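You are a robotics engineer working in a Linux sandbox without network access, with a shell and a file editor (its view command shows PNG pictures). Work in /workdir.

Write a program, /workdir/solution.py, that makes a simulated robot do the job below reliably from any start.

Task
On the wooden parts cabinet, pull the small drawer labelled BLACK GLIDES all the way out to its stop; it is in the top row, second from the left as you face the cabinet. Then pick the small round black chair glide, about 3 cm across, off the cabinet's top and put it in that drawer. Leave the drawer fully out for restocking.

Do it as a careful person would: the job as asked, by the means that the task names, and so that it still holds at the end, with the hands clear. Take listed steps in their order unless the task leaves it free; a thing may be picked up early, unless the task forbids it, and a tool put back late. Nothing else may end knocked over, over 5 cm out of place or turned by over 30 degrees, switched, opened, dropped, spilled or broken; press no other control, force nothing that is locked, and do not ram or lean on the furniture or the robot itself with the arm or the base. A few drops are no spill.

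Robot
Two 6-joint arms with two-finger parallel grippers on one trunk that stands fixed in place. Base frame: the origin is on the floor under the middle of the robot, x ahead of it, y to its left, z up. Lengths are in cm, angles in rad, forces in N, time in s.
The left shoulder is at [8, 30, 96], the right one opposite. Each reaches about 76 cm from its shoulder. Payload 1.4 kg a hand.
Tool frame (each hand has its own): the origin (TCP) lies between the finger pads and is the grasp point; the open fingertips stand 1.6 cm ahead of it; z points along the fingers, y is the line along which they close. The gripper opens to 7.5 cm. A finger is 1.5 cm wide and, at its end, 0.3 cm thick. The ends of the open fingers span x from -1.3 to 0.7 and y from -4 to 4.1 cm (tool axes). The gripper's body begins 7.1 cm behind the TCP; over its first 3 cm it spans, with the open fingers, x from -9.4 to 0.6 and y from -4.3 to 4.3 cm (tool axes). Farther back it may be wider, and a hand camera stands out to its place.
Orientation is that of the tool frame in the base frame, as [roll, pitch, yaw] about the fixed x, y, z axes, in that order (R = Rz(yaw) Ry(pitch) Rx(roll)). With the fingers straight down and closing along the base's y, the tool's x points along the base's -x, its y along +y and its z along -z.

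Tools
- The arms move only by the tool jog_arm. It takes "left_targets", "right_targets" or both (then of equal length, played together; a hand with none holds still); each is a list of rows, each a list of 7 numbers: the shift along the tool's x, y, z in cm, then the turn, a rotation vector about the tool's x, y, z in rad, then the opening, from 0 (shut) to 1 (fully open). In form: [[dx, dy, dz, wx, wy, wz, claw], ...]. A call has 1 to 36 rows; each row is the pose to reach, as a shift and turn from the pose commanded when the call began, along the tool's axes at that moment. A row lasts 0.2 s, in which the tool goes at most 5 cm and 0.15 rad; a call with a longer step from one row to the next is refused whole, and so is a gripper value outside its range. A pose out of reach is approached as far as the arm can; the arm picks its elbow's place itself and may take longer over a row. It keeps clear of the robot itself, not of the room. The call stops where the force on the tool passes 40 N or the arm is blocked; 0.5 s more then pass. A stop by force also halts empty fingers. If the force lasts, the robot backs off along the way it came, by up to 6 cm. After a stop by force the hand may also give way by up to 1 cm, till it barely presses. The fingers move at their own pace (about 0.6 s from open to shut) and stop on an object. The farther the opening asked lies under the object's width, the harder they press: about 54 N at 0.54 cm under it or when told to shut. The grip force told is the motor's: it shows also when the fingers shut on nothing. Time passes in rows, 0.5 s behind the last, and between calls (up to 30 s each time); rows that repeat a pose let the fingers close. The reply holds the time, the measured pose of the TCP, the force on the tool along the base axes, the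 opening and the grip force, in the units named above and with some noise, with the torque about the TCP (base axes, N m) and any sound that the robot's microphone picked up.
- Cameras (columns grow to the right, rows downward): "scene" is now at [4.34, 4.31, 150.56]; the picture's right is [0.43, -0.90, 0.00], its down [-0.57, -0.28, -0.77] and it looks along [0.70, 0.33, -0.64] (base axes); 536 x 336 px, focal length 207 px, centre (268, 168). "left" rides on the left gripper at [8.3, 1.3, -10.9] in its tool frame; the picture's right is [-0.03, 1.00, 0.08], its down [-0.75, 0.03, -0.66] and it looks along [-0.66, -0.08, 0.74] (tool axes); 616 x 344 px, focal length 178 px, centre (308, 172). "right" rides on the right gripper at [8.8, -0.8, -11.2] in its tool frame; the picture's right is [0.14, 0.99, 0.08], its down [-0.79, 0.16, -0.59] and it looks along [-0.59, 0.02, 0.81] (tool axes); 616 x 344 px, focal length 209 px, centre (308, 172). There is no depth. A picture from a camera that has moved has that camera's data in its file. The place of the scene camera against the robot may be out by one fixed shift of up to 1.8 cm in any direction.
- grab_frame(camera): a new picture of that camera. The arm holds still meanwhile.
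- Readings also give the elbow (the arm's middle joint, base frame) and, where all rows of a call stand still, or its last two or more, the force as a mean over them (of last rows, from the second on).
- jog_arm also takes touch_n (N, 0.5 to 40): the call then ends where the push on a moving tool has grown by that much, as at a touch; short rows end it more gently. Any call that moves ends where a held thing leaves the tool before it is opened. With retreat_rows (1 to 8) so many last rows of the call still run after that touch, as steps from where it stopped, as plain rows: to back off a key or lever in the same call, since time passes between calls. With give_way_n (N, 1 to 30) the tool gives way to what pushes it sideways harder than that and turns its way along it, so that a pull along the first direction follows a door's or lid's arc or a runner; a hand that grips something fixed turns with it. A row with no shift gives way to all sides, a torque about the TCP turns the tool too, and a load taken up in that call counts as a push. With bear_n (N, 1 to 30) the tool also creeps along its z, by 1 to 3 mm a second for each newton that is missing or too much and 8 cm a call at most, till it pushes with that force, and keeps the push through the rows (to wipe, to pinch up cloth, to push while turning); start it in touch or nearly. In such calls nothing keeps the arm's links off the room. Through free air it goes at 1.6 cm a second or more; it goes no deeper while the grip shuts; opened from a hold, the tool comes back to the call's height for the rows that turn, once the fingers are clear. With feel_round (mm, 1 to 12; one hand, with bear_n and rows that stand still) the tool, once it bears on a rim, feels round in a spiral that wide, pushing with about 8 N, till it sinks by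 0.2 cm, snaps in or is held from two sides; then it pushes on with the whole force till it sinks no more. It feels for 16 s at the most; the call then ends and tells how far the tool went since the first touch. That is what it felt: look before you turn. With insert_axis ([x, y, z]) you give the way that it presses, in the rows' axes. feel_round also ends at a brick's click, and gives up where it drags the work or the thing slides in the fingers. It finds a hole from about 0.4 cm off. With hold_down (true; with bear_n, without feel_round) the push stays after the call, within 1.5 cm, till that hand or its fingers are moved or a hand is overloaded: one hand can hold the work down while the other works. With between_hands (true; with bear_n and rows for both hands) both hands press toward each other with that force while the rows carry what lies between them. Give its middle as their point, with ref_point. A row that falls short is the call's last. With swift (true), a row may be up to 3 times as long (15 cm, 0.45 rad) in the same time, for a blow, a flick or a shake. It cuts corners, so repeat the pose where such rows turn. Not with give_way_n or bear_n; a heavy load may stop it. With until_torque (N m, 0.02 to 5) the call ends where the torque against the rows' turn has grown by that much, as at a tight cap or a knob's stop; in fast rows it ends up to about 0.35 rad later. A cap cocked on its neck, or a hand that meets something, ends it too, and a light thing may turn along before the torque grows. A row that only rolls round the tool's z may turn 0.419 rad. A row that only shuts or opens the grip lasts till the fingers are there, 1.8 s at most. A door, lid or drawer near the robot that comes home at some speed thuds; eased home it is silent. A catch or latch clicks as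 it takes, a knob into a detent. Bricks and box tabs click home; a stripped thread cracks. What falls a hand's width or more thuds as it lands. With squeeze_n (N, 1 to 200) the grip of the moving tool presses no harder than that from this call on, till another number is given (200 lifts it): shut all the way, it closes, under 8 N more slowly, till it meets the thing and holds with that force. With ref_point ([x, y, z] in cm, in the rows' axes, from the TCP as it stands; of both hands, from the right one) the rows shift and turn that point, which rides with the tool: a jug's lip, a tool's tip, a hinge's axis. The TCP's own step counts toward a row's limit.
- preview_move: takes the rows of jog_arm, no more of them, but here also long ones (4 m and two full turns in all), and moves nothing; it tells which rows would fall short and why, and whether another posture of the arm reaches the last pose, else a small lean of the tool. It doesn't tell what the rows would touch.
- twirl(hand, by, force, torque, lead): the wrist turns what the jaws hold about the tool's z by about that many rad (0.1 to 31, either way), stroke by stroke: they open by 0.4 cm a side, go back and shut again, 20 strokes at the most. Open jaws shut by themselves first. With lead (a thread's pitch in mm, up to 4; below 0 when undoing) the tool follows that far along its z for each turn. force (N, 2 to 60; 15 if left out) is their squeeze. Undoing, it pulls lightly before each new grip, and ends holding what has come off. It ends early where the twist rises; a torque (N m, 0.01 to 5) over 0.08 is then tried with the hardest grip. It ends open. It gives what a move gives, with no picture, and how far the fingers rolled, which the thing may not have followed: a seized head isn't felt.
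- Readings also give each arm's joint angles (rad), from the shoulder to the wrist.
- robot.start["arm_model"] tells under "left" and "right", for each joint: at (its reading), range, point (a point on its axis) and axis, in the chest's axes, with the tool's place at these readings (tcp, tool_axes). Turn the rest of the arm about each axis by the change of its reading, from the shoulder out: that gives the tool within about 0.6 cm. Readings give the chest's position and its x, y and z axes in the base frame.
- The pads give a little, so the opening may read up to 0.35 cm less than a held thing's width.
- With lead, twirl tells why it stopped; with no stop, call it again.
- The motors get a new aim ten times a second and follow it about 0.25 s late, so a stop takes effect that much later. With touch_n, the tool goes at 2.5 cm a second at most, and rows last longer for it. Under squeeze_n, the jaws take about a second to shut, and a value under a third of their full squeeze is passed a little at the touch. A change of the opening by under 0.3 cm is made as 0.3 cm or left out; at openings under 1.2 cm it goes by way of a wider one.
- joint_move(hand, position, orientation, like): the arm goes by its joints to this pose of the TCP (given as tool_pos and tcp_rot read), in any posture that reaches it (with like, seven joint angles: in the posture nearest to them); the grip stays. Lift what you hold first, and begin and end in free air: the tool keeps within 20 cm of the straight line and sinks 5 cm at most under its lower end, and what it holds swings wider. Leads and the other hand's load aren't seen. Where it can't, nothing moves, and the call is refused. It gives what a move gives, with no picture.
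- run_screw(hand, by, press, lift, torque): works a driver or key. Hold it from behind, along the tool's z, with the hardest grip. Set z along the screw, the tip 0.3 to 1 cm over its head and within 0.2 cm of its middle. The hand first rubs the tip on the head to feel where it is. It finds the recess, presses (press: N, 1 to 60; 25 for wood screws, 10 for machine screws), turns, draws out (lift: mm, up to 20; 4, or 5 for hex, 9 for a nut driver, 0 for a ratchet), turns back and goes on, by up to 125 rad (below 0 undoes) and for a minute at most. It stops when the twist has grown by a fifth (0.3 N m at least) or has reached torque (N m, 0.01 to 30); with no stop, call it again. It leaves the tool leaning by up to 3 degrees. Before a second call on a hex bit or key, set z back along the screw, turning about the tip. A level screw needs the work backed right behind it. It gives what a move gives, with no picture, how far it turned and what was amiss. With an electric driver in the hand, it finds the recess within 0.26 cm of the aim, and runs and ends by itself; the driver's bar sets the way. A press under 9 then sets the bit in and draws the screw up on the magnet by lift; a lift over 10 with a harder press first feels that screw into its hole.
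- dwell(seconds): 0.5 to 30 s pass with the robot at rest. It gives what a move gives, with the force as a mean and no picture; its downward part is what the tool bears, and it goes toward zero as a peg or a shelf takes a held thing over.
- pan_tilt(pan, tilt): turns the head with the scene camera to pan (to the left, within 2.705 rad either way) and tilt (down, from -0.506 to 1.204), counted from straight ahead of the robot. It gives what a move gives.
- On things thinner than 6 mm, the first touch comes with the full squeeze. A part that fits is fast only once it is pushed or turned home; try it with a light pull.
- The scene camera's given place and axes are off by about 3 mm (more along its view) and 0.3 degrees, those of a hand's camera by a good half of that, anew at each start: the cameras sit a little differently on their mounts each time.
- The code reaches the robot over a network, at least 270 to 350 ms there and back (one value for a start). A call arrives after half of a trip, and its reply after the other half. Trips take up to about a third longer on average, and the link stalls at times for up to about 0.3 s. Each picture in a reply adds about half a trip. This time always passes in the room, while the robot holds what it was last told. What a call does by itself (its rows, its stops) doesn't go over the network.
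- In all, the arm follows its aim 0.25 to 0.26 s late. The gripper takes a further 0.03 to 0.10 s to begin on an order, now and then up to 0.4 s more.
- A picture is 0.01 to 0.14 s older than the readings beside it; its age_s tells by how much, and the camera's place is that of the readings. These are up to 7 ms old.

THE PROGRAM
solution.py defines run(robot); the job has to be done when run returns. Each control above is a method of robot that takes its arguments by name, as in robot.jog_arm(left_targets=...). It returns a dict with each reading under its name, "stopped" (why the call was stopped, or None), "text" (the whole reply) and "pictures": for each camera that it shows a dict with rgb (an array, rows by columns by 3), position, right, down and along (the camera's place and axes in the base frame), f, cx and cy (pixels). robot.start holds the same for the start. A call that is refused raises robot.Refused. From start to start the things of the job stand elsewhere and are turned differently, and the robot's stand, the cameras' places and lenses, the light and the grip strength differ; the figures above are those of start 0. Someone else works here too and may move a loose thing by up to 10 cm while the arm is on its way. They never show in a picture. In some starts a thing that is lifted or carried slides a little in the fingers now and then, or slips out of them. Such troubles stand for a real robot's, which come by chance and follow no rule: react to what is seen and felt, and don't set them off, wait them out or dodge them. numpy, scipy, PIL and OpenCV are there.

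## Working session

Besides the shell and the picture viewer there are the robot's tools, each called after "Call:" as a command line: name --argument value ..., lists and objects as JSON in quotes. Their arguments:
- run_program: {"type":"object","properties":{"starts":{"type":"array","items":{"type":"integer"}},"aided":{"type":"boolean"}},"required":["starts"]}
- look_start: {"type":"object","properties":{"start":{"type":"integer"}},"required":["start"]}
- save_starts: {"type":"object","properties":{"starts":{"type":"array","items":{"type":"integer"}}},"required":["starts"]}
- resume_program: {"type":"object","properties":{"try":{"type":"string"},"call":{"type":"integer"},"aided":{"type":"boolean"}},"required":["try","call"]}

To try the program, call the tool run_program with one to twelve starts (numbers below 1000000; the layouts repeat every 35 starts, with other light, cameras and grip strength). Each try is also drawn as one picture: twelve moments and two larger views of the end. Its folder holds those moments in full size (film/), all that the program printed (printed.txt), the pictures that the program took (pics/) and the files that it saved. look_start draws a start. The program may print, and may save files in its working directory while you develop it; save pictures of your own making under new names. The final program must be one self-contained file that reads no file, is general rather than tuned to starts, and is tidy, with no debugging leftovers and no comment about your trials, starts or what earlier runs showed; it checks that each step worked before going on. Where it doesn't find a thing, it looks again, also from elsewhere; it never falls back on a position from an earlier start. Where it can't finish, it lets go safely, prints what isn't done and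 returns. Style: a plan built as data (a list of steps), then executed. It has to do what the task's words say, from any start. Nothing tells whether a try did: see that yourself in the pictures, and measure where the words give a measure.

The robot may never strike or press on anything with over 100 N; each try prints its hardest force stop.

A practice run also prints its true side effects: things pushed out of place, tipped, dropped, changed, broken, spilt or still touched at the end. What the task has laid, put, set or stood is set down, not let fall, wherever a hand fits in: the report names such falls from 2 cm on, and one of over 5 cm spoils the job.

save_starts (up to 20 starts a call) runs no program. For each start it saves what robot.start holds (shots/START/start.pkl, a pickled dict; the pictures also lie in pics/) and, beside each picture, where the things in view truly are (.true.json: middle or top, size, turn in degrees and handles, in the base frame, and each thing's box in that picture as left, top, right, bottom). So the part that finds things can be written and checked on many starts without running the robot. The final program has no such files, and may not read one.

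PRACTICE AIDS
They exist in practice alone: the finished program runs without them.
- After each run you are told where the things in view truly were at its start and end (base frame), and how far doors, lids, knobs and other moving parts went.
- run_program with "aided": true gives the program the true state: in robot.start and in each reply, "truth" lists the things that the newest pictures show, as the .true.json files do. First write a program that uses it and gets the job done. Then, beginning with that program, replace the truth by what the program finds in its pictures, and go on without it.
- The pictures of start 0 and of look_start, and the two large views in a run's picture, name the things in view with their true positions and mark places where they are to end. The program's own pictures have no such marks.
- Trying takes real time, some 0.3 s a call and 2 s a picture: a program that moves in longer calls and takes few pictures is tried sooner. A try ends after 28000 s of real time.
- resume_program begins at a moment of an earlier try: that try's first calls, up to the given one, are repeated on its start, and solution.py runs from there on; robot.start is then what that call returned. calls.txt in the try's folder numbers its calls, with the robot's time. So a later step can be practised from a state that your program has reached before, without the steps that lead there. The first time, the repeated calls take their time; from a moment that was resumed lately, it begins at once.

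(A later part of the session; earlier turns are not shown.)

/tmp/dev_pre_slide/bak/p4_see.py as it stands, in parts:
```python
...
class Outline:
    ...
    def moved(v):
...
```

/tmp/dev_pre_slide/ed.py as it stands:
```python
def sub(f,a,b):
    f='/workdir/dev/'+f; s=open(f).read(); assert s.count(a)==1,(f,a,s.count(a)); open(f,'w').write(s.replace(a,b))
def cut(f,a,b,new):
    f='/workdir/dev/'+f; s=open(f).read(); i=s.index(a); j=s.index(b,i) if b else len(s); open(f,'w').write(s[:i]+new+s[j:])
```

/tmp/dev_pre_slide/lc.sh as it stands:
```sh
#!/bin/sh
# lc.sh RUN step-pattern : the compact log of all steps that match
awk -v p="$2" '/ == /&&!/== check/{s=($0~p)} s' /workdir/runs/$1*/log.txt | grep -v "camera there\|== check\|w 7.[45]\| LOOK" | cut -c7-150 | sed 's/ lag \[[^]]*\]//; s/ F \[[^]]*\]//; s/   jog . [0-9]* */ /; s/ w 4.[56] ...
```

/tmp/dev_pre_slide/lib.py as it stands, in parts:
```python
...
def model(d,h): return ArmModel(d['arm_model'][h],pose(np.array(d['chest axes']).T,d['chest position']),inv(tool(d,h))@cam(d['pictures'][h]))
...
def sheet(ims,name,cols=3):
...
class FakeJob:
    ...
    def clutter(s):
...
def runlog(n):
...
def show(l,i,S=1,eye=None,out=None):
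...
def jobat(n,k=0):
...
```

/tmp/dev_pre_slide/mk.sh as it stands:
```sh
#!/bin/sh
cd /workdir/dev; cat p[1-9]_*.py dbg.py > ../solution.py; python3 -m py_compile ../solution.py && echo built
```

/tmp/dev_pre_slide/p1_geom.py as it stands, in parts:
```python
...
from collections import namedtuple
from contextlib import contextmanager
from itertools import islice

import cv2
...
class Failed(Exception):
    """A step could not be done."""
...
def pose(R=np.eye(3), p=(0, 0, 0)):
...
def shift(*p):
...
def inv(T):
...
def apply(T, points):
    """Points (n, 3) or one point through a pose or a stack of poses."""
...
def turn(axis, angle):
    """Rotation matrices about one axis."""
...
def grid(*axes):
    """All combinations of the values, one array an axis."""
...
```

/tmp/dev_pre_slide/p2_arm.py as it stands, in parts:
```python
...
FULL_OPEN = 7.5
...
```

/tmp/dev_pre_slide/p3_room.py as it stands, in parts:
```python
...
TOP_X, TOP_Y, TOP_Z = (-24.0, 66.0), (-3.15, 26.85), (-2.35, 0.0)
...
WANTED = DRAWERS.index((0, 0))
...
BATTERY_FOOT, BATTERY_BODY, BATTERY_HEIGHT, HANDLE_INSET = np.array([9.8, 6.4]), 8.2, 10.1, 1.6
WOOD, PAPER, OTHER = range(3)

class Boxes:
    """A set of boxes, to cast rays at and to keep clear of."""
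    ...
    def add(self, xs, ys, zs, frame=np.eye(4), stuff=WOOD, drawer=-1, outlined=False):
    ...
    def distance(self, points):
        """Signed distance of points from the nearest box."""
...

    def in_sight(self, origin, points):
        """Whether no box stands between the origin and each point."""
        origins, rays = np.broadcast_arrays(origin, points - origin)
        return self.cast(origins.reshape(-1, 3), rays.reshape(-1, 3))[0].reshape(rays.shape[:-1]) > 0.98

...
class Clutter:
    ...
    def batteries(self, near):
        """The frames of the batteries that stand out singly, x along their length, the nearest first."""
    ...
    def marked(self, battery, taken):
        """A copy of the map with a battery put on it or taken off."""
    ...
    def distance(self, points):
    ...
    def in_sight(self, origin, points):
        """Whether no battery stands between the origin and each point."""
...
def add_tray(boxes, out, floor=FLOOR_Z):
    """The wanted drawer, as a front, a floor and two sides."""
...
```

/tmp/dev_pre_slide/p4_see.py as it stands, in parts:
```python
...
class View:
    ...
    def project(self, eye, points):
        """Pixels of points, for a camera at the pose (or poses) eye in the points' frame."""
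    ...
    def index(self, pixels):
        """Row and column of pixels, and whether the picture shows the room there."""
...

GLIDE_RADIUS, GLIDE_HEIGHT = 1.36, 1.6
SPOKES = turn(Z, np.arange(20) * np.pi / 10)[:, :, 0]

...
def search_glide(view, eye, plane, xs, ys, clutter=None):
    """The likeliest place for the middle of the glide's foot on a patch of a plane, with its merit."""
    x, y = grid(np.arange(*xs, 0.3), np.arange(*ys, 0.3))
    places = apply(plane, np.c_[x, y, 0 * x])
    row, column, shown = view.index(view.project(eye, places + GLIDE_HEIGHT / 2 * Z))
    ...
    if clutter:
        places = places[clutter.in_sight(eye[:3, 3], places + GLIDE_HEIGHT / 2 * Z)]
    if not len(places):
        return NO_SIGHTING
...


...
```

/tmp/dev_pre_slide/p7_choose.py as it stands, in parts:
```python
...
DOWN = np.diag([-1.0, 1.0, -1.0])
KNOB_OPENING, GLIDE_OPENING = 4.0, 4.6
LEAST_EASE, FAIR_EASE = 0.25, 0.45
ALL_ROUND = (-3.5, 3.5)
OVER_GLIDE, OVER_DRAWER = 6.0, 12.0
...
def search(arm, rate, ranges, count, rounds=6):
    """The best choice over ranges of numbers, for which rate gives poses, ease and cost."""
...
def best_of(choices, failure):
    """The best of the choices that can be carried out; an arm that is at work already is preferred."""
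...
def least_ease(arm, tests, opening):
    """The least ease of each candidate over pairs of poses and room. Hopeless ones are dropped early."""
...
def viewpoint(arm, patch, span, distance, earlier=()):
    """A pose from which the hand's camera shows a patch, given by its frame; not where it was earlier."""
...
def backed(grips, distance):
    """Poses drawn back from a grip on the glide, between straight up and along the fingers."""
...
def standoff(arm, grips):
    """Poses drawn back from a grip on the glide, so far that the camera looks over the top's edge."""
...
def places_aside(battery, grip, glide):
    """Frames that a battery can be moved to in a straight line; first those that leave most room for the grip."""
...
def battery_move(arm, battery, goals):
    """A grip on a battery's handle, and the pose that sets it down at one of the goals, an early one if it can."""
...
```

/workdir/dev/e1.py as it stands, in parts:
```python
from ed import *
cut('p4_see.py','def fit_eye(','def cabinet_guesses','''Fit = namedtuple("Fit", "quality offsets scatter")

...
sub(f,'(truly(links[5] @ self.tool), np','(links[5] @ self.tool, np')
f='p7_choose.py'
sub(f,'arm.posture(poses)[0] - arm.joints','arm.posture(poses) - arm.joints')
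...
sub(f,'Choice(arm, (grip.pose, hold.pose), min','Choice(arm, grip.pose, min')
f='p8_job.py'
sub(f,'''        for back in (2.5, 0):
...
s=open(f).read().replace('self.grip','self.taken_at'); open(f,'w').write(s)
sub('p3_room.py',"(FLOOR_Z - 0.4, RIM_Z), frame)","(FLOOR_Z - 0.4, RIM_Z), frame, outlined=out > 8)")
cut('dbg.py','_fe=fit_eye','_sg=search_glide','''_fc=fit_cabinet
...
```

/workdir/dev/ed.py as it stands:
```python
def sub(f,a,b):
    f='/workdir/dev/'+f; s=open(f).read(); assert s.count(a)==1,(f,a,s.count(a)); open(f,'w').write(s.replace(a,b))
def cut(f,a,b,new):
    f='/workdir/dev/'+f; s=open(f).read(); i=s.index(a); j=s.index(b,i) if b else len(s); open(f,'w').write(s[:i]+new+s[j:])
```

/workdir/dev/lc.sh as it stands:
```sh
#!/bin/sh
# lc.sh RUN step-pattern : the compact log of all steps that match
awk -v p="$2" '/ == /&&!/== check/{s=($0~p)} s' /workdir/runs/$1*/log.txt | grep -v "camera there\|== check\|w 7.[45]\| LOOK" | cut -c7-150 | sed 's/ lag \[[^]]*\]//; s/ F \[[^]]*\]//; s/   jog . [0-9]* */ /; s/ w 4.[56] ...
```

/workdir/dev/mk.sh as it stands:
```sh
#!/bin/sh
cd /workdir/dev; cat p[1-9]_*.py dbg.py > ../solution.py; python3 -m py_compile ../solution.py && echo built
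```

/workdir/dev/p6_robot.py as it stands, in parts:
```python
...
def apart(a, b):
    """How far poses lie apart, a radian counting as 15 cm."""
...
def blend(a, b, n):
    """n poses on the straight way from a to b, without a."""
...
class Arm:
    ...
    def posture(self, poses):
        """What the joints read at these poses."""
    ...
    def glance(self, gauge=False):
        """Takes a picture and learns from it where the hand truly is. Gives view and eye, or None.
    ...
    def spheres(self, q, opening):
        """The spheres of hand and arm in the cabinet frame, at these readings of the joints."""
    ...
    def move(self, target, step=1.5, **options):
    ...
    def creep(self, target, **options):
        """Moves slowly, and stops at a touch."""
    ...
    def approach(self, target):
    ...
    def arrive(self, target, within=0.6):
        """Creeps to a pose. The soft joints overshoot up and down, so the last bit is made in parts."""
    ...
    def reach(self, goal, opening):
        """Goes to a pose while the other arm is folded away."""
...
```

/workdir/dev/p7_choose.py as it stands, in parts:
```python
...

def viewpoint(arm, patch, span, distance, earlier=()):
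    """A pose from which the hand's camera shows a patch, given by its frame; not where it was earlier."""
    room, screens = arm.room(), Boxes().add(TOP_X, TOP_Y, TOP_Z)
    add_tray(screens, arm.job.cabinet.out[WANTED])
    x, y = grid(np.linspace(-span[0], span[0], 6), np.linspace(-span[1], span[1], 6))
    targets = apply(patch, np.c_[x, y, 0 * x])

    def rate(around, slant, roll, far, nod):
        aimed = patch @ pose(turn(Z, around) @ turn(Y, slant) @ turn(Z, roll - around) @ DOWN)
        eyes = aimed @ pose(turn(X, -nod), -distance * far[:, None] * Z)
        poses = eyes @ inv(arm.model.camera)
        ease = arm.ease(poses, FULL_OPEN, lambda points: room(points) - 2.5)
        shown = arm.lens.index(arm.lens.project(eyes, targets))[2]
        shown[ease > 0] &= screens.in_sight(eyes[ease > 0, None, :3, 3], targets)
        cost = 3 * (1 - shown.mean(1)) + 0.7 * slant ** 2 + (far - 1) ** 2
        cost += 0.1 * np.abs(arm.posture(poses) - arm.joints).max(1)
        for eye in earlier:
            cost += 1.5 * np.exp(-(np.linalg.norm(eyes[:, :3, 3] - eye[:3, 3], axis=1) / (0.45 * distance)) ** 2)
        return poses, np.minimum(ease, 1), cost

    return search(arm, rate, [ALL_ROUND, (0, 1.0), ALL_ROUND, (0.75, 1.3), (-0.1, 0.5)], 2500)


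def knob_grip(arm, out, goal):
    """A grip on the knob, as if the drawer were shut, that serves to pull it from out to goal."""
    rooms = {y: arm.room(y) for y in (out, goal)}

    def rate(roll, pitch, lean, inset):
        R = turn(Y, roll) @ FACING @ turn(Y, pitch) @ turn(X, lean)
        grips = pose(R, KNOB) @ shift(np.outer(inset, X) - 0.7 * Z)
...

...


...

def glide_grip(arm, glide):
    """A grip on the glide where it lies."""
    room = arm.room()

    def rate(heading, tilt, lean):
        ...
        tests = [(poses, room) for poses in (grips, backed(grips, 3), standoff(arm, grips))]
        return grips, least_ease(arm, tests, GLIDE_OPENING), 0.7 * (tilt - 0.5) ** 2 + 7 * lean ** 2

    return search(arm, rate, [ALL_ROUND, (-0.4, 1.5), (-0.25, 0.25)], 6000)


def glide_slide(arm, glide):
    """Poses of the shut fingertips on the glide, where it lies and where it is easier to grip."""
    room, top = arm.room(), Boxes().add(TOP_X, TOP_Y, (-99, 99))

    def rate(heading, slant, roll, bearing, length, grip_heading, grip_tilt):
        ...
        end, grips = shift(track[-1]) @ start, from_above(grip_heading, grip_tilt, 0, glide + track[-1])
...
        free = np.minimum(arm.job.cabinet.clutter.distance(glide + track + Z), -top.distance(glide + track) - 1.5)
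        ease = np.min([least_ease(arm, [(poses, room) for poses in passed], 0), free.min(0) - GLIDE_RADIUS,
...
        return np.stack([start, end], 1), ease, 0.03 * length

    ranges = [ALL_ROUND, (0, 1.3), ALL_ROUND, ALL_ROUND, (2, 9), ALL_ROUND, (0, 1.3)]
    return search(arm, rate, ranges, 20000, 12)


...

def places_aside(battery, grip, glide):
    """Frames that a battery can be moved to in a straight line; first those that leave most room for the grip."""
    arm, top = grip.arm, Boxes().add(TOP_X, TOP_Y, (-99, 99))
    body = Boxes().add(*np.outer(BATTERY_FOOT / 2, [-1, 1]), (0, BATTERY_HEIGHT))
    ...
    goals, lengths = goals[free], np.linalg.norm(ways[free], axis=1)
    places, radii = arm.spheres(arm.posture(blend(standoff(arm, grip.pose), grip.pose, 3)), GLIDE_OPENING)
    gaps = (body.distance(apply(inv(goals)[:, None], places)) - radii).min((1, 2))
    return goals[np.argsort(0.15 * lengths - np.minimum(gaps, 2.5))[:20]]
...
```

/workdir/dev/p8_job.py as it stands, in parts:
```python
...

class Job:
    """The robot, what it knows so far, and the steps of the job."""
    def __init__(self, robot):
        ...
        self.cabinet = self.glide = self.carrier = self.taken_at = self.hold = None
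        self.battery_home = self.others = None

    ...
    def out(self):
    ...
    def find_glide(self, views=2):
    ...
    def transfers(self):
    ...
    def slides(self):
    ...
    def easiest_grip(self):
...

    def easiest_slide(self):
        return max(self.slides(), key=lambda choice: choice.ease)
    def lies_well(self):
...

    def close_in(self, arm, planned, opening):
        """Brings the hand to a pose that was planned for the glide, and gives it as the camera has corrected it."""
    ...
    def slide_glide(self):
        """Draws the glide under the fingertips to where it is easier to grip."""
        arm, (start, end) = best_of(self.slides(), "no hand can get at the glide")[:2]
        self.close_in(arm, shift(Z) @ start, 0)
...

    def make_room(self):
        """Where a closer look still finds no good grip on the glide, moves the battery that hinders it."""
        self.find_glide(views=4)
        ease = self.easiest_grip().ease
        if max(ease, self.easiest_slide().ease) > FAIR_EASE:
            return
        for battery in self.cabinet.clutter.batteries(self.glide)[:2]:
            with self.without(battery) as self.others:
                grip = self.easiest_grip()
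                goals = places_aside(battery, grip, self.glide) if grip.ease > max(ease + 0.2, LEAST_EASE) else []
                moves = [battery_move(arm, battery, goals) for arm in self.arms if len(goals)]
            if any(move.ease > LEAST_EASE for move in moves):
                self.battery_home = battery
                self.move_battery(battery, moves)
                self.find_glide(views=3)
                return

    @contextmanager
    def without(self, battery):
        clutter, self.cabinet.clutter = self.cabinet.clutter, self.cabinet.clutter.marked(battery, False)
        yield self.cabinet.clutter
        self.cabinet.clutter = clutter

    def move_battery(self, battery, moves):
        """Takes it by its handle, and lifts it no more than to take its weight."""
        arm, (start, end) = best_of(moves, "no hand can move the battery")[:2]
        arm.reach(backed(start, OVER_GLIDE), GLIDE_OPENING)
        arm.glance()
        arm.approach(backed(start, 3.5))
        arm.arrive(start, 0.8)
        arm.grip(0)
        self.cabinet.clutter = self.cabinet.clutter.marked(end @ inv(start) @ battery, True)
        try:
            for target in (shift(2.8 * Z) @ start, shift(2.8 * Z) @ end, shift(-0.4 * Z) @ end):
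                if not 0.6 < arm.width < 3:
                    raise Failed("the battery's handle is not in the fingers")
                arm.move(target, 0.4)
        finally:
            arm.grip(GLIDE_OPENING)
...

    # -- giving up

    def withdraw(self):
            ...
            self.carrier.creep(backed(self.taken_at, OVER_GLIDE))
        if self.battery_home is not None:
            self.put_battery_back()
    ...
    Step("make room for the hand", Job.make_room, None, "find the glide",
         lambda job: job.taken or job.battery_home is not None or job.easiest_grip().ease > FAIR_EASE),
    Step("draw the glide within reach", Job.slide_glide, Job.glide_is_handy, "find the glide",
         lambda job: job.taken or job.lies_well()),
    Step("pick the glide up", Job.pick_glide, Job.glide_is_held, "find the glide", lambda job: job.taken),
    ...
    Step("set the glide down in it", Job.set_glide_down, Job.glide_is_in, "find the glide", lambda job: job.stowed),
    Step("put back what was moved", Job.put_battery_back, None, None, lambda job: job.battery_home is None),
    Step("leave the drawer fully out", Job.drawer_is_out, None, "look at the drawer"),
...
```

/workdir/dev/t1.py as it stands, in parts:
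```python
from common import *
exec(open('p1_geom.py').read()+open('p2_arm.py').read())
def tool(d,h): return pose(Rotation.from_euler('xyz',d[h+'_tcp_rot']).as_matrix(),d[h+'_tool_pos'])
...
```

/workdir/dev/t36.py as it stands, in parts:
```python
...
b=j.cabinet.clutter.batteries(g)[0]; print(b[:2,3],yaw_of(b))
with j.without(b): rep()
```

```bash
cd /workdir/dev; f() { ./lc.sh $1 "draw the" | sed 's/ w -\?0\.[0-9]* *//g; s/== draw[^|]*|//; s/CHOOSE[^(]*//; s/,(.r.,[^)]*)\]//g; s/|GLIDE [0-9]* [^|]* 0\.[0-5][0-9]*$//' | cut -c1-${2:-700}; }; f 026_start15 620 | head -7; echo; f 026_start50 800 | head -1; echo; f 026_start85 700 | head -4
```

```text
 ('l',0.3,-1.46) -> l [[-13,17,2],[-21,15,2]]|[-25.99,-38,3.87]|[-16.5,12.44,10.79]|[-15.41,14.12,8.79]|GLIDE 13 [-11.54,17.24,-0.04] 0.64|T [-13.87,14.9,6.86]|GLIDE 14 [-11.91,17.39,0.03] 0.59|T [-13.04,16.15,4.61]|[-12.86,16.73,3.98]|[-12.73,16.73,4.08]|[-12.8,16.8,3.57]|GLIDE 15 [-12.29,17.55,0.5] 0.62|[-12.85,16.91,3.1]left hand out of reach,approached as far as the arm can: row 2 (row 2: the |[-13.02,16.86,3.84]|GLIDE 16 [-12.21,17.32,-0.79] 0.59|T [-12.86,16.58,3.29]|[-12.98,16.61,3.38]|[-12.99,16.66,3.32]|[-13.06,16.69,3.34]|[-13.01,16.72,3.45]|FAILED 0 the left hand was held up 0.9 cm from its aim
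('l',0.5,-0.81) -> l [[-11,16,3],[-15,15,3]]|[-25.75,-38.17,3.61]|[-15.13,8,13.73]|[-13.9,13.83,10.63]|[-13.04,13.8,9.96]|GLIDE 24 [-13.46,17.1,0.03] 0.43|T [-13.37,14.36,7.53]|GLIDE 25 [-11.99,17.67,0.31] 0.41|T [-11.81,15.77,5.2]|[-11.41,16.47,4.61]|[-11.36,16.63,4.52]|[-11.35,16.69,3.94]|[-11.35,16.56,3.82]|[-11.41,16.46,3.76]|[-11.42,16.28,4.28]|GLIDE 26 None 0.0|T [-12.76,14.08,7.89]|FAILED 1 the glide no longer lies where it was seen
('l',0.63,-0.68) -> l [[-12,16,3],[-18,13,3]]|[-26.07,-38.17,3.82]|[-15.47,8.12,13.42]|[-14.23,12.17,11.31]|[-13.35,13.59,9.59]|GLIDE 34 [-12.93,17.19,0.16] 0.38|T [-13.35,13.59,9.58]|FAILED 2 the glide no longer lies where it was seen
('l',0.66,-0.59) -> l [[-12,16,3],[-17,14,3]]|[-25.79,-38.26,3.82]|[-15.18,8.01,13.76]|[-14.09,12.27,10.78]|[-13.45,13.45,9.8]|GLIDE 42 [-12.74,17.08,0.14] 0.39|T [-13.38,13.52,9.36]|FAILED 3 the glide no longer lies where it was seen
('l',0.72,-0.58) -> l [[-12,16,3],[-17,10,3]]|[-25.89,-38.15,3.81]|[-15.34,7.77,13.46]|[-13.72,13.14,10.33]|[-13.1,13.55,9.45]|GLIDE 50 [-13.67,16.81,0.1] 0.39|T [-13.12,13.55,9.43]|FAILED 4 the glide no longer lies where it was seen
('l',0.79,-0.49) -> l [[-12,16,3],[-16,9,3]]|[-25.89,-38.11,3.89]|[-15.37,8.13,13.28]|[-14.14,12.77,10.8]|[-13.42,13.81,9.52]|GLIDE 58 [-13.53,16.78,0.05] 0.39|T [-13.37,13.77,8.94]|FAILED 5 the glide no longer lies where it was seen
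('l',0.73,-0.49) -> l [[-13,16,2],[-19,15,2]]|[-26.11,-38.21,4.06]|[-16.01,13.27,8.1]|GLIDE 65 [-12.2,16.75,0.11] 0.79|T [-14.61,14.31,6.25]|GLIDE 66 [-12.3,16.76,0.05] 0.73|T [-13.65,15.52,4.46]|[-13.17,16.17,4.16]|[-13.2,16.17,3.98]|[-13.13,16.2,3.27]|GLIDE 67 [-12.46,16.89,0.56] 0.48|[-13.24,16.18,3.36]|[-13.43,16.3,3.79]|GLIDE 68 [-12.72,16.94,0.47] 0.69|[-13.38,16.37,3.29]|[-13.37,16.56,2.99]|[-13.32,16.59,2.98]|[-13.36,16.63,2.88]|[-18.18,15.46,2.75]|T [-18.07,15.43,4.97]|T [-20.3,13.01,6.52]|[-8.77,-6.42,19.67]|[-8.27,-9,21.48]|GLIDE 69 [-16.54,15.62,0] 0.86|GLIDE 70 [-22.9,15.09,0] 0.4|CHOOSE re no hand c

 ('l',0.61,-0.7) -> l [[-13,16,2],[-19,15,2]]|[-25.9,-38.1,3.55]|[-16.89,12.52,8.55]|[-15.63,13.55,8.82]|GLIDE 12 [-11.85,16.83,0.07] 0.7|T [-14.31,14.57,6.35]|GLIDE 13 [-11.88,16.84,0.05] 0.55|T [-13.35,15.7,4.68]|[-12.68,16.36,4.15]|[-12.73,16.45,3.19]|[-12.73,16.33,3.11]|[-12.73,16.17,3.07]|[-12.73,16.1,3.93]|[-12.67,16.11,3.81]|[-12.76,16.32,3.52]|GLIDE 14 [-12.06,16.98,0.36] 0.41|[-12.75,16.38,3.34]|[-12.81,16.43,3.04]|[-12.86,16.51,3.12]|[-12.92,16.54,3.26]|[-18.16,15.15,2.76]|T [-18.13,15.16,4.86]|T [-20.4,12.97,6.67]|[-25.76,-3.89,16.63]|GLIDE 15 [-12.07,16.66,0] 0.78|GLIDE 16 [-15,23.63,0] 0.57|CHOOSE re no hand can grip it [('l',-0.61,-6.1)|FAILED 0 the glide still lies where no hand can grip it

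 ('l',0.5,-0.88) -> l [[-13,17,2],[-20,16,2]]|[-25.8,-37.98,3.69]|[-16.86,11.56,10.67]|[-16.02,14.03,8.39]|GLIDE 13 [-11.56,16.93,-0.02] 0.77|T [-14.09,14.65,6.19]|GLIDE 14 [-11.48,16.96,0.01] 0.75|T [-12.83,15.86,4.65]|[-12.51,16.36,3.81]|[-12.46,16.37,3.74]|[-12.46,16.39,3.55]|[-12.47,16.43,3.24]|GLIDE 15 [-11.68,17.15,0.48] 0.49|[-12.48,16.37,3.32]|[-12.53,16.62,3.77]|GLIDE 16 [-11.62,17.17,0.56] 0.74|[-12.54,16.64,3.33]|[-12.57,16.7,3.28]|[-12.64,16.76,3.39]|[-18.23,15.88,3.15]|T [-18.08,15.86,5.42]|T [-20.41,13.61,6.91]|[-3.39,4.48,15.42]|[-5.45,-3.71,16.59]|GLIDE 17 [2.82,4.96,0] 0.28|GLIDE 18 [-12.08,17.07,0] 0.82|CHOOSE re no hand can grip it [('l',-0.61,-5.68)|FAILED 0 the glide sti
('l',0.25,-1.57) -> l [[-13,17,2],[-20,16,2]]|[-25.88,-38.15,3.74]|[-16.95,12.19,10.52]|[-15.21,13.66,8.53]|GLIDE 33 [-11.63,17.08,-0.01] 0.78|T [-13.74,14.63,6.7]|GLIDE 34 [-11.81,17.15,-0.06] 0.77|T [-12.93,16,4.77]|[-12.72,16.43,4.01]|[-12.63,16.51,4.06]|[-12.71,16.61,4.15]|[-12.76,16.65,4.31]|FAILED 2 the left hand was held up 0.9 cm from its aim
('l',0.38,-1.18) -> l [[-13,17,2],[-20,16,2]]|[-25.92,-4.63,15.24]|[-17.06,12.04,9.58]|[-15.31,13.86,8.73]|GLIDE 43 [-11.72,17.1,-0.03] 0.74|T [-14.28,14.83,6.93]|GLIDE 44 [-11.39,17.04,0.09] 0.77|T [-12.97,16.01,4.59]|[-12.3,16.36,4]|[-12.35,16.53,3.79]|[-12.36,16.51,3.44]|GLIDE 45 [-11.63,17.21,0.5] 0.56|[-12.42,16.44,3.74]|GLIDE 46 [-11.63,17.21,0.47] 0.67|[-12.41,16.48,3.37]|[-12.45,16.54,3.45]|[-12.47,16.57,3.43]|[-17.9,15.78,3.17]|T [-17.86,15.84,5.45]|T [-20.25,13.54,7.13]|[-28.34,-8.25,18.43]|GLIDE 47 [-11.93,17.12,0] 0.78|GLIDE 48 [-16.2,21.24,0] 0.5|CHOOSE re no hand can grip it [('l',-0.69,-5.91)|FAILED 3 the glide still lies where no hand can grip it
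('l',0.43,-1.03) -> l [[-13,17,2],[-19,15,2]]|[-25.77,-38.13,3.64]|[-16.64,12.12,10.01]|[-15.72,13.76,8.29]|GLIDE 56 [-11.57,16.86,-0.02] 0.77|T [-14.22,14.48,6.26]|GLIDE 57 [-11.86,16.97,-0.11] 0.76|T [-13.23,15.79,4.18]|[-12.74,16.48,3.81]|[-12.83,16.59,3.74]|[-12.82,16.46,3.64]|[-12.85,16.43,3.67]|[-12.85,16.43,3.65]|[-12.86,16.46,3.73]|GLIDE 58 [-12,17.13,0.33] 0.63|[-12.89,16.47,3.69]|[-12.97,16.49,3.83]|[-13,16.52,3.89]|[-13.02,16.57,3.83]|T [-12.97,15.95,6.38]|T [-13.02,15.55,6.28]|T [-15.28,13.17,9.84]|FAILED 4 the left hand doesn't come to rest where it should
```

```bash
cd /workdir/dev; python3 - <<'E'
from lib import *
st,L=runlog('026_start85'); st2,L2=runlog('026_start15')
sheet([show(L[i],i) for i in (14,16)]+[show(L2[i],i) for i in (34,68)],'a',2)
for run,k in (('026_start85',0),('026_start85',4),('026_start15',0)):
    j=jobat(run,k); a=j.arms[0]; _,LL=runlog(run); l=LL[{('026_start85',0):16,('026_start85',4):58,('026_start15',0):16}[run,k]]
    T=l['eye']@inv(a.model.camera); P,r=a.spheres(a.posture(T),0); on=(P[:,0]>-24-r)&(P[:,1]>-3-r)
    d=Boxes().add(TOP_X,TOP_Y,TOP_Z).distance(P)-r; c=j.cabinet.clutter.distance(P)-r
    print(T[:3,3].round(1),T[2,:3].round(2),'top',[(int(i),round(float(d[i]),1)) for i in np.argsort(d)[:6]],[(int(i),round(float(d[i]),1)) for i in 80+np.argsort(d[80:])[:4]],'bat',[(int(i),round(float(c[i]),1)) for i in np.argsort(c)[:3]])
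E
```

```text
[-12.5  16.7   3.7] [-0.41 -0.88 -0.26] top [(111, 1.6), (84, 2.0), (110, 2.4), (22, 2.7), (23, 2.8), (24, 2.8)] [(111, 1.6), (84, 2.0), (110, 2.4), (109, 3.0)] bat [(111, 0.2), (110, 1.0), (109, 1.5)]
[-12.7  16.6   3.6] [-0.44 -0.87 -0.24] top [(111, 1.0), (84, 1.7), (110, 1.8), (109, 2.4), (22, 2.5), (23, 2.6)] [(111, 1.0), (84, 1.7), (110, 1.8), (109, 2.4)] bat [(111, 0.3), (110, 1.1), (109, 1.6)]
[-13.   16.8   3.8] [-0.47 -0.83 -0.29] top [(111, 1.1), (110, 1.9), (84, 2.4), (109, 2.7), (7, 2.8), (27, 2.8)] [(111, 1.1), (110, 1.9), (84, 2.4), (109, 2.7)] bat [(111, 0.7), (110, 1.5), (109, 1.7)]
```

View /workdir/pics/a.png

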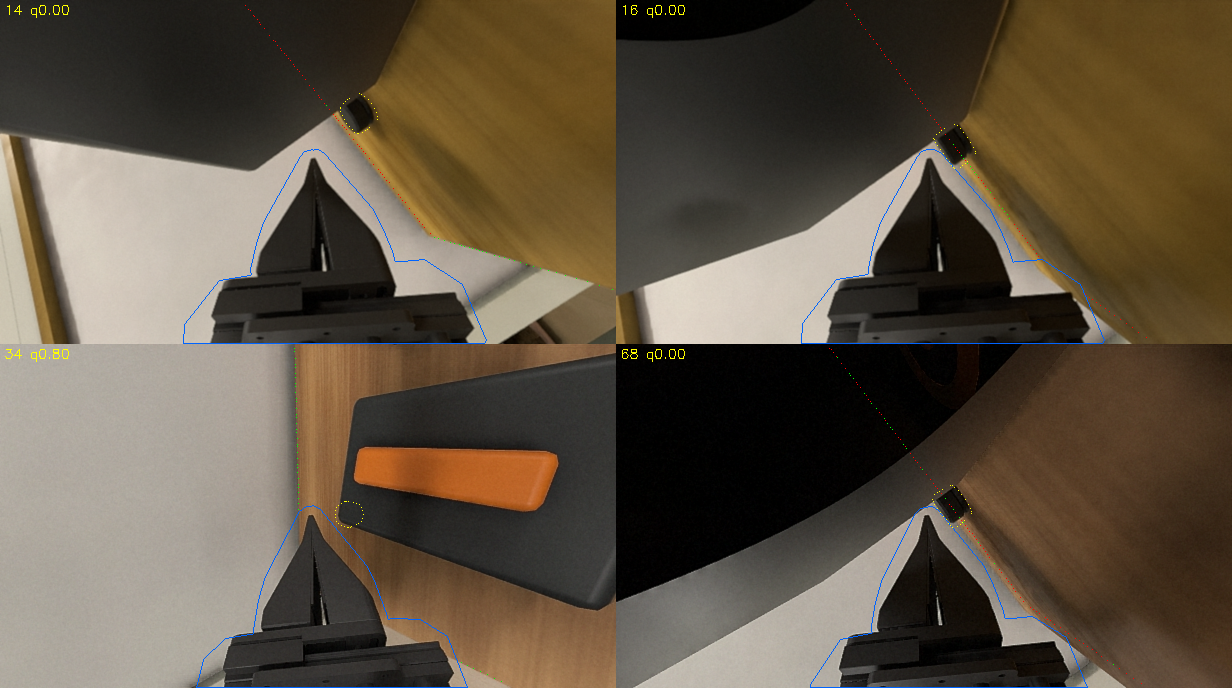

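```bash
cd /workdir/dev; python3 - <<'E'
from ed import *
sub('p3_room.py','''    def in_sight(self, origin, points):
        """Whether no battery stands between the origin and each point."""
        return self.distance(np.linspace(origin, points, 50)).min(0) > 0
''','''    def gap(self, eyes, places):
        """By how much the lines of sight to glides at these places pass the batteries."""
        return self.distance(np.linspace(eyes[..., :3, 3], places + GLIDE_HEIGHT / 2 * Z, 32)).min(0)
''')
sub('p3_room.py','WOOD, PAPER','GLIDE_RADIUS, GLIDE_HEIGHT = 1.36, 1.6\nWOOD, PAPER')
sub('p4_see.py','GLIDE_RADIUS, GLIDE_HEIGHT = 1.36, 1.6\n','')
sub('p4_see.py','clutter.in_sight(eye[:3, 3], places + GLIDE_HEIGHT / 2 * Z)','clutter.gap(eye, places) > 0')
cut('p7_choose.py','def viewpoint','def knob_grip','''def viewpoint(arm, patch, span, distance, earlier=()):
    """A pose from which the hand's camera shows a patch, given by its frame, and what earlier eyes missed of it."""
    room, clutter, screens = arm.room(), arm.job.cabinet.clutter, Boxes().add(TOP_X, TOP_Y, TOP_Z)
    add_tray(screens, arm.job.cabinet.out[WANTED])
    x, y = grid(np.linspace(-span[0], span[0], 8), np.linspace(-span[1], span[1], 8))
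    targets = apply(patch, np.c_[x, y, 0 * x])
    missed = clutter.distance(targets + Z) > GLIDE_RADIUS
    for eye in earlier:
        missed &= (clutter.gap(eye, targets) < GLIDE_RADIUS) | ~arm.lens.index(arm.lens.project(eye, targets))[2]

    def rate(around, slant, roll, far, nod):
        aimed = patch @ pose(turn(Z, around) @ turn(Y, slant) @ turn(Z, roll - around) @ DOWN)
        eyes = aimed @ pose(turn(X, -nod), -distance * far[:, None] * Z)
        poses = eyes @ inv(arm.model.camera)
        ease = arm.ease(poses, FULL_OPEN, lambda points: room(points) - 2.5)
        shown, able = arm.lens.index(arm.lens.project(eyes, targets))[2], ease > 0
        shown[able] &= screens.in_sight(eyes[able, None, :3, 3], targets)
        cost = 3 * (1 - shown.mean(1)) + 0.7 * slant ** 2 + (far - 1) ** 2
        cost += 0.1 * np.abs(arm.posture(poses) - arm.joints).max(1)
        gained = shown[able][:, missed] & (clutter.gap(eyes[able, None], targets[missed]) > GLIDE_RADIUS)
        cost[able] -= 2 * gained.sum(1) / (missed.sum() + 1)
        for eye in earlier:
            cost += 1.5 * np.exp(-(np.linalg.norm(eyes[:, :3, 3] - eye[:3, 3], axis=1) / (0.45 * distance)) ** 2)
        return poses, np.minimum(ease, 1), cost

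    return search(arm, rate, [ALL_ROUND, (0, 1.0), ALL_ROUND, (0.75, 1.3), (-0.1, 0.5)], 2500)


''')
sub('p7_choose.py','''def glide_grip(arm, glide):''','''def blindness(arm, poses, glide):
    """How much batteries hide the glide from the hand's camera on its way to these poses."""
    eyes = np.array([standoff(arm, poses), poses]) @ arm.model.camera
    return np.clip(GLIDE_RADIUS - arm.job.cabinet.clutter.gap(eyes, glide), 0, 2).mean(0)


def glide_grip(arm, glide):''')
sub('p7_choose.py','''        return grips, least_ease(arm, tests, GLIDE_OPENING), 0.7 * (tilt - 0.5) ** 2 + 7 * lean ** 2
''','''        cost = 0.7 * (tilt - 0.5) ** 2 + 7 * lean ** 2 + blindness(arm, grips, glide)
        return grips, least_ease(arm, tests, GLIDE_OPENING), cost
''')
cut('p7_choose.py','        passed = start','    ranges = [ALL','''        passed = start, standoff(arm, start), end, shift(track[1]) @ start, standoff(arm, end)
        free = np.minimum(arm.job.cabinet.clutter.distance(glide + track + Z), -top.distance(glide + track) - 1.5)
        ease = np.min([free.min(0) - GLIDE_RADIUS,
                       least_ease(arm, [(poses, lambda points: room(points) - 0.9) for poses in passed], 0),
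                       least_ease(arm, [(grips, room), (standoff(arm, grips), room)], GLIDE_OPENING)], 0)
        return np.stack([start, end], 1), ease, 0.02 * length + 0.2 * slant ** 2 + blindness(arm, start, glide)

''')
cut('p8_job.py','    def make_room(self):','    # -- giving up','''    def make_room(self):
        """Where a closer look still finds no good way to get at the glide, moves the battery that hinders it."""
        self.find_glide(views=4)
        ease, clutter = self.easiest_way().ease, self.cabinet.clutter
        for battery in clutter.batteries(self.glide)[:2] if ease <= FAIR_EASE else []:
            self.cabinet.clutter = clutter.marked(battery, False)
            way = self.easiest_way()
            goals = places_aside(battery, way, self.glide) if way.ease > max(ease + 0.2, LEAST_EASE) else []
            moves = [battery_move(arm, battery, goals) for arm in self.arms if len(goals)]
            self.cabinet.clutter = clutter
            if any(move.ease > LEAST_EASE for move in moves):
                arm, (home, aside) = best_of(moves, "no hand can move the battery")[:2]
                self.move_battery(Move(arm, home, aside, clutter.marked(aside @ inv(home) @ battery, True)))
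                self.find_glide(views=3)
                return

    def move_battery(self, move):
        """Takes it by its handle, lifts it no more than to take its weight, and notes the way back."""
        arm, start, end, self.cabinet.clutter = move
        arm.reach(backed(start, OVER_GLIDE), GLIDE_OPENING)
        arm.glance()
        arm.approach(backed(start, 3.5))
        arm.arrive(start, 0.8)
        arm.grip(0)
        try:
            for target in (shift(2.8 * Z) @ start, shift(2.8 * Z) @ end, shift(-0.4 * Z) @ end):
                if not 0.6 < arm.width < 3:
                    raise Failed("the battery's handle is not in the fingers")
                arm.move(target, 0.4)
            self.way_back = None if self.way_back else move._replace(start=end, end=start)
        finally:
            arm.grip(GLIDE_OPENING)
            arm.creep(backed(arm.pose, OVER_GLIDE))

    def put_battery_back(self):
        self.move_battery(self.way_back)

''')
sub('p8_job.py',"self.battery_home = self.others = None","self.way_back = None")
sub('p8_job.py',"        if self.battery_home is not None:","        if self.way_back:")
sub('p8_job.py',"job.taken or job.battery_home is not None or","job.taken or job.way_back or")
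sub('p8_job.py',"lambda job: job.battery_home is None","lambda job: not job.way_back")
sub('p8_job.py',"class Job:","Move = namedtuple(\"Move\", \"arm start end clutter\")\n\n\nclass Job:")
cut('p8_job.py','    def easiest_slide','    def close_in','''    def easiest_way(self):
        """The easiest grip on the glide if that is fair, or else a slide if that is easier."""
        grip = self.easiest_grip()
        return grip if grip.ease > FAIR_EASE else max(grip, *self.slides(), key=lambda choice: choice.ease)

''')
sub('p8_job.py',"job.taken or job.lies_well()","job.taken or job.easiest_way().pose.ndim == 2")
sub('p1_geom.py',"from contextlib import contextmanager\nfrom itertools import islice\n","")
sub('p7_choose.py','''    places, radii = arm.spheres(arm.posture(blend(standoff(arm, grip.pose), grip.pose, 3)), GLIDE_OPENING)
''','''    poses = blend(standoff(arm, access.pose), access.pose, 3).reshape(-1, 4, 4)
    places, radii = arm.spheres(arm.posture(poses), GLIDE_OPENING)
''')
sub('p7_choose.py','def places_aside(battery, grip, glide):','def places_aside(battery, access, glide):')
sub('p7_choose.py','arm, top = grip.arm,','arm, top = access.arm,')
sub('p7_choose.py','most room for the grip.','most room for the hand.')
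sub('p7_choose.py','return np.stack([start, end], 1), ease, 0.02 * length + 0.2 * slant ** 2 + blindness(arm, start, glide)','cost = 0.02 * length + 0.2 * slant ** 2 + blindness(arm, start, glide)\n        return np.stack([start, end, grips], 1), ease, cost')
sub('p7_choose.py','where it lies and where it is easier to grip.','where it lies and where it is easier to grip, and that grip.')
sub('p8_job.py','arm, (start, end) = best_of(self.slides()','arm, (start, end, _) = best_of(self.slides()')
E
./mk.sh; sed -i 's/^with j.without(b): rep()/j.cabinet.clutter=j.cabinet.clutter.marked(b,False); rep()/' t36.py; python3 t36.py
```

```text
built
grip -0.68 lean 0.01 j2 0.02 s107 -0.68 [-23  10  -1] | slide -2.00 [-2.  0.] [ 0.46  0.61 -0.64] [0.5  0.42 0.76] j5 -0.00 s96 -2.69 [-11   5   6] 0.6
grip -0.65 lean 0.02 j2 0.06 s108 -0.65 [-23   9  -1] | slide -0.66 [ 7.7 -3. ] [ 0.65  0.7  -0.3 ] [-0.58  0.2  -0.79] j2 0.09 s111 0.00 [-17   2   1] 0.6
grip -0.66 lean 0.00 j2 0.13 s107 -0.66 [-23  10  -1] | slide -2.15 [-2.   0.3] [-0.    0.09 -1.  ] [-0.77  0.64  0.06] j2 -0.15 s99 -1.54 [-13   5   4] 0.4
[-10.09553051   7.60466576] 1.347319693923933
grip -0.09 lean -0.23 j2 0.00 s111 -0.09 [-10   1   1] | slide 1.23 [-0.5 -7.4] [ 0.07  0.77 -0.63] [ 0.06 -0.64 -0.77] j5 0.34 s111 2.25 [-3  7 11] 1.3
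grip -0.02 lean 0.25 j2 0.01 s111 -0.02 [-19   3   1] | slide 1.23 [-6.6 -3. ] [ 0.08  0.76 -0.64] [ 0.   -0.64 -0.77] j2 0.34 s111 2.11 [-3  6 11] 1.2
grip -0.03 lean -0.25 j2 0.02 s111 -0.03 [-11   1   1] | slide 1.23 [-0.5 -6.8] [ 0.26  0.72 -0.64] [0.27 0.58 0.76] j2 0.32 s48 2.74 [-12  17   2] 1.3
```

```bash
cd /workdir/dev; python3 - <<'E'
from ed import *
sub('p8_job.py',"job.taken or job.easiest_way().pose.ndim == 2","job.taken or job.lies_well()")
cut('p8_job.py','    def easiest_way','    def close_in','''    def easiest_access(self):
        return max(self.transfers() + self.slides(), key=lambda choice: choice.ease)

    def lies_well(self):
        """Whether the glide is fairly easy to grip, or at least easier to grip than to slide."""
        ease = self.easiest_grip().ease
        return ease > FAIR_EASE or all(ease > slide.ease for slide in self.slides())

''')
cut('p8_job.py','    def make_room(self):','    # -- giving up','''    def make_room(self):
        """Where a closer look still finds no good way to get at the glide, moves the battery that hinders it."""
        self.find_glide(views=4)
        ease, clutter = self.easiest_access().ease, self.cabinet.clutter
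        if ease > FAIR_EASE:
            return
        for battery in clutter.batteries(self.glide)[:2]:
            self.cabinet.clutter = clutter.marked(battery, False)
            access = self.easiest_access()
            goals = places_aside(battery, access, self.glide) if access.ease > max(ease + 0.2, LEAST_EASE) else []
            moves = [battery_move(arm, battery, goals) for arm in self.arms if len(goals)]
            self.cabinet.clutter = clutter
            if any(move.ease > LEAST_EASE for move in moves):
                arm, (home, aside) = best_of(moves, "no hand can move the battery")[:2]
                self.move_battery(Moved(arm, home, home, clutter.marked(aside @ inv(home) @ battery, True)), aside)
                self.find_glide(views=3)
                return

    def move_battery(self, battery, end):
        """Takes it by its handle, lifts it no more than to take its weight, and notes where it is left."""
        arm, home, start, self.cabinet.clutter = battery
        arm.reach(backed(start, OVER_GLIDE), GLIDE_OPENING)
        arm.glance()
        arm.approach(backed(start, 3.5))
        arm.arrive(start, 0.8)
        arm.grip(0)
        try:
            for target in (shift(2.8 * Z) @ start, shift(2.8 * Z) @ end, shift(-0.4 * Z) @ end):
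                if not 0.6 < arm.width < 3:
                    raise Failed("the battery's handle is not in the fingers")
                arm.move(target, 0.4)
        finally:
            now = shift((arm.pose - start)[:3, 3] * [1, 1, 0]) @ start
            self.moved = battery._replace(now=now) if apart(now, home) > 2 else None
            arm.grip(GLIDE_OPENING)
            arm.creep(backed(arm.pose, OVER_GLIDE))

    def put_battery_back(self):
        self.move_battery(self.moved, self.moved.home)

    def battery_is_back(self):
        if self.moved:
            raise Failed("the battery doesn't stand where it stood")

''')
sub('p8_job.py',"self.way_back = None","self.moved = None")
sub('p8_job.py',"        if self.way_back:","        if self.moved:")
sub('p8_job.py',"job.taken or job.way_back or","job.taken or job.moved or")
sub('p8_job.py',"Job.put_battery_back, None, None, lambda job: not job.way_back","Job.put_battery_back, Job.battery_is_back, None, lambda job: not job.moved")
sub('p8_job.py',"Move = namedtuple(\"Move\", \"arm start end clutter\")\n","# A battery that is moved: by which arm, its grip where it belongs and where it is now, and a map with both places.\nMoved = namedtuple(\"Moved\", \"arm home now clutter\")\n")
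E
./mk.sh
```

```text
built
```

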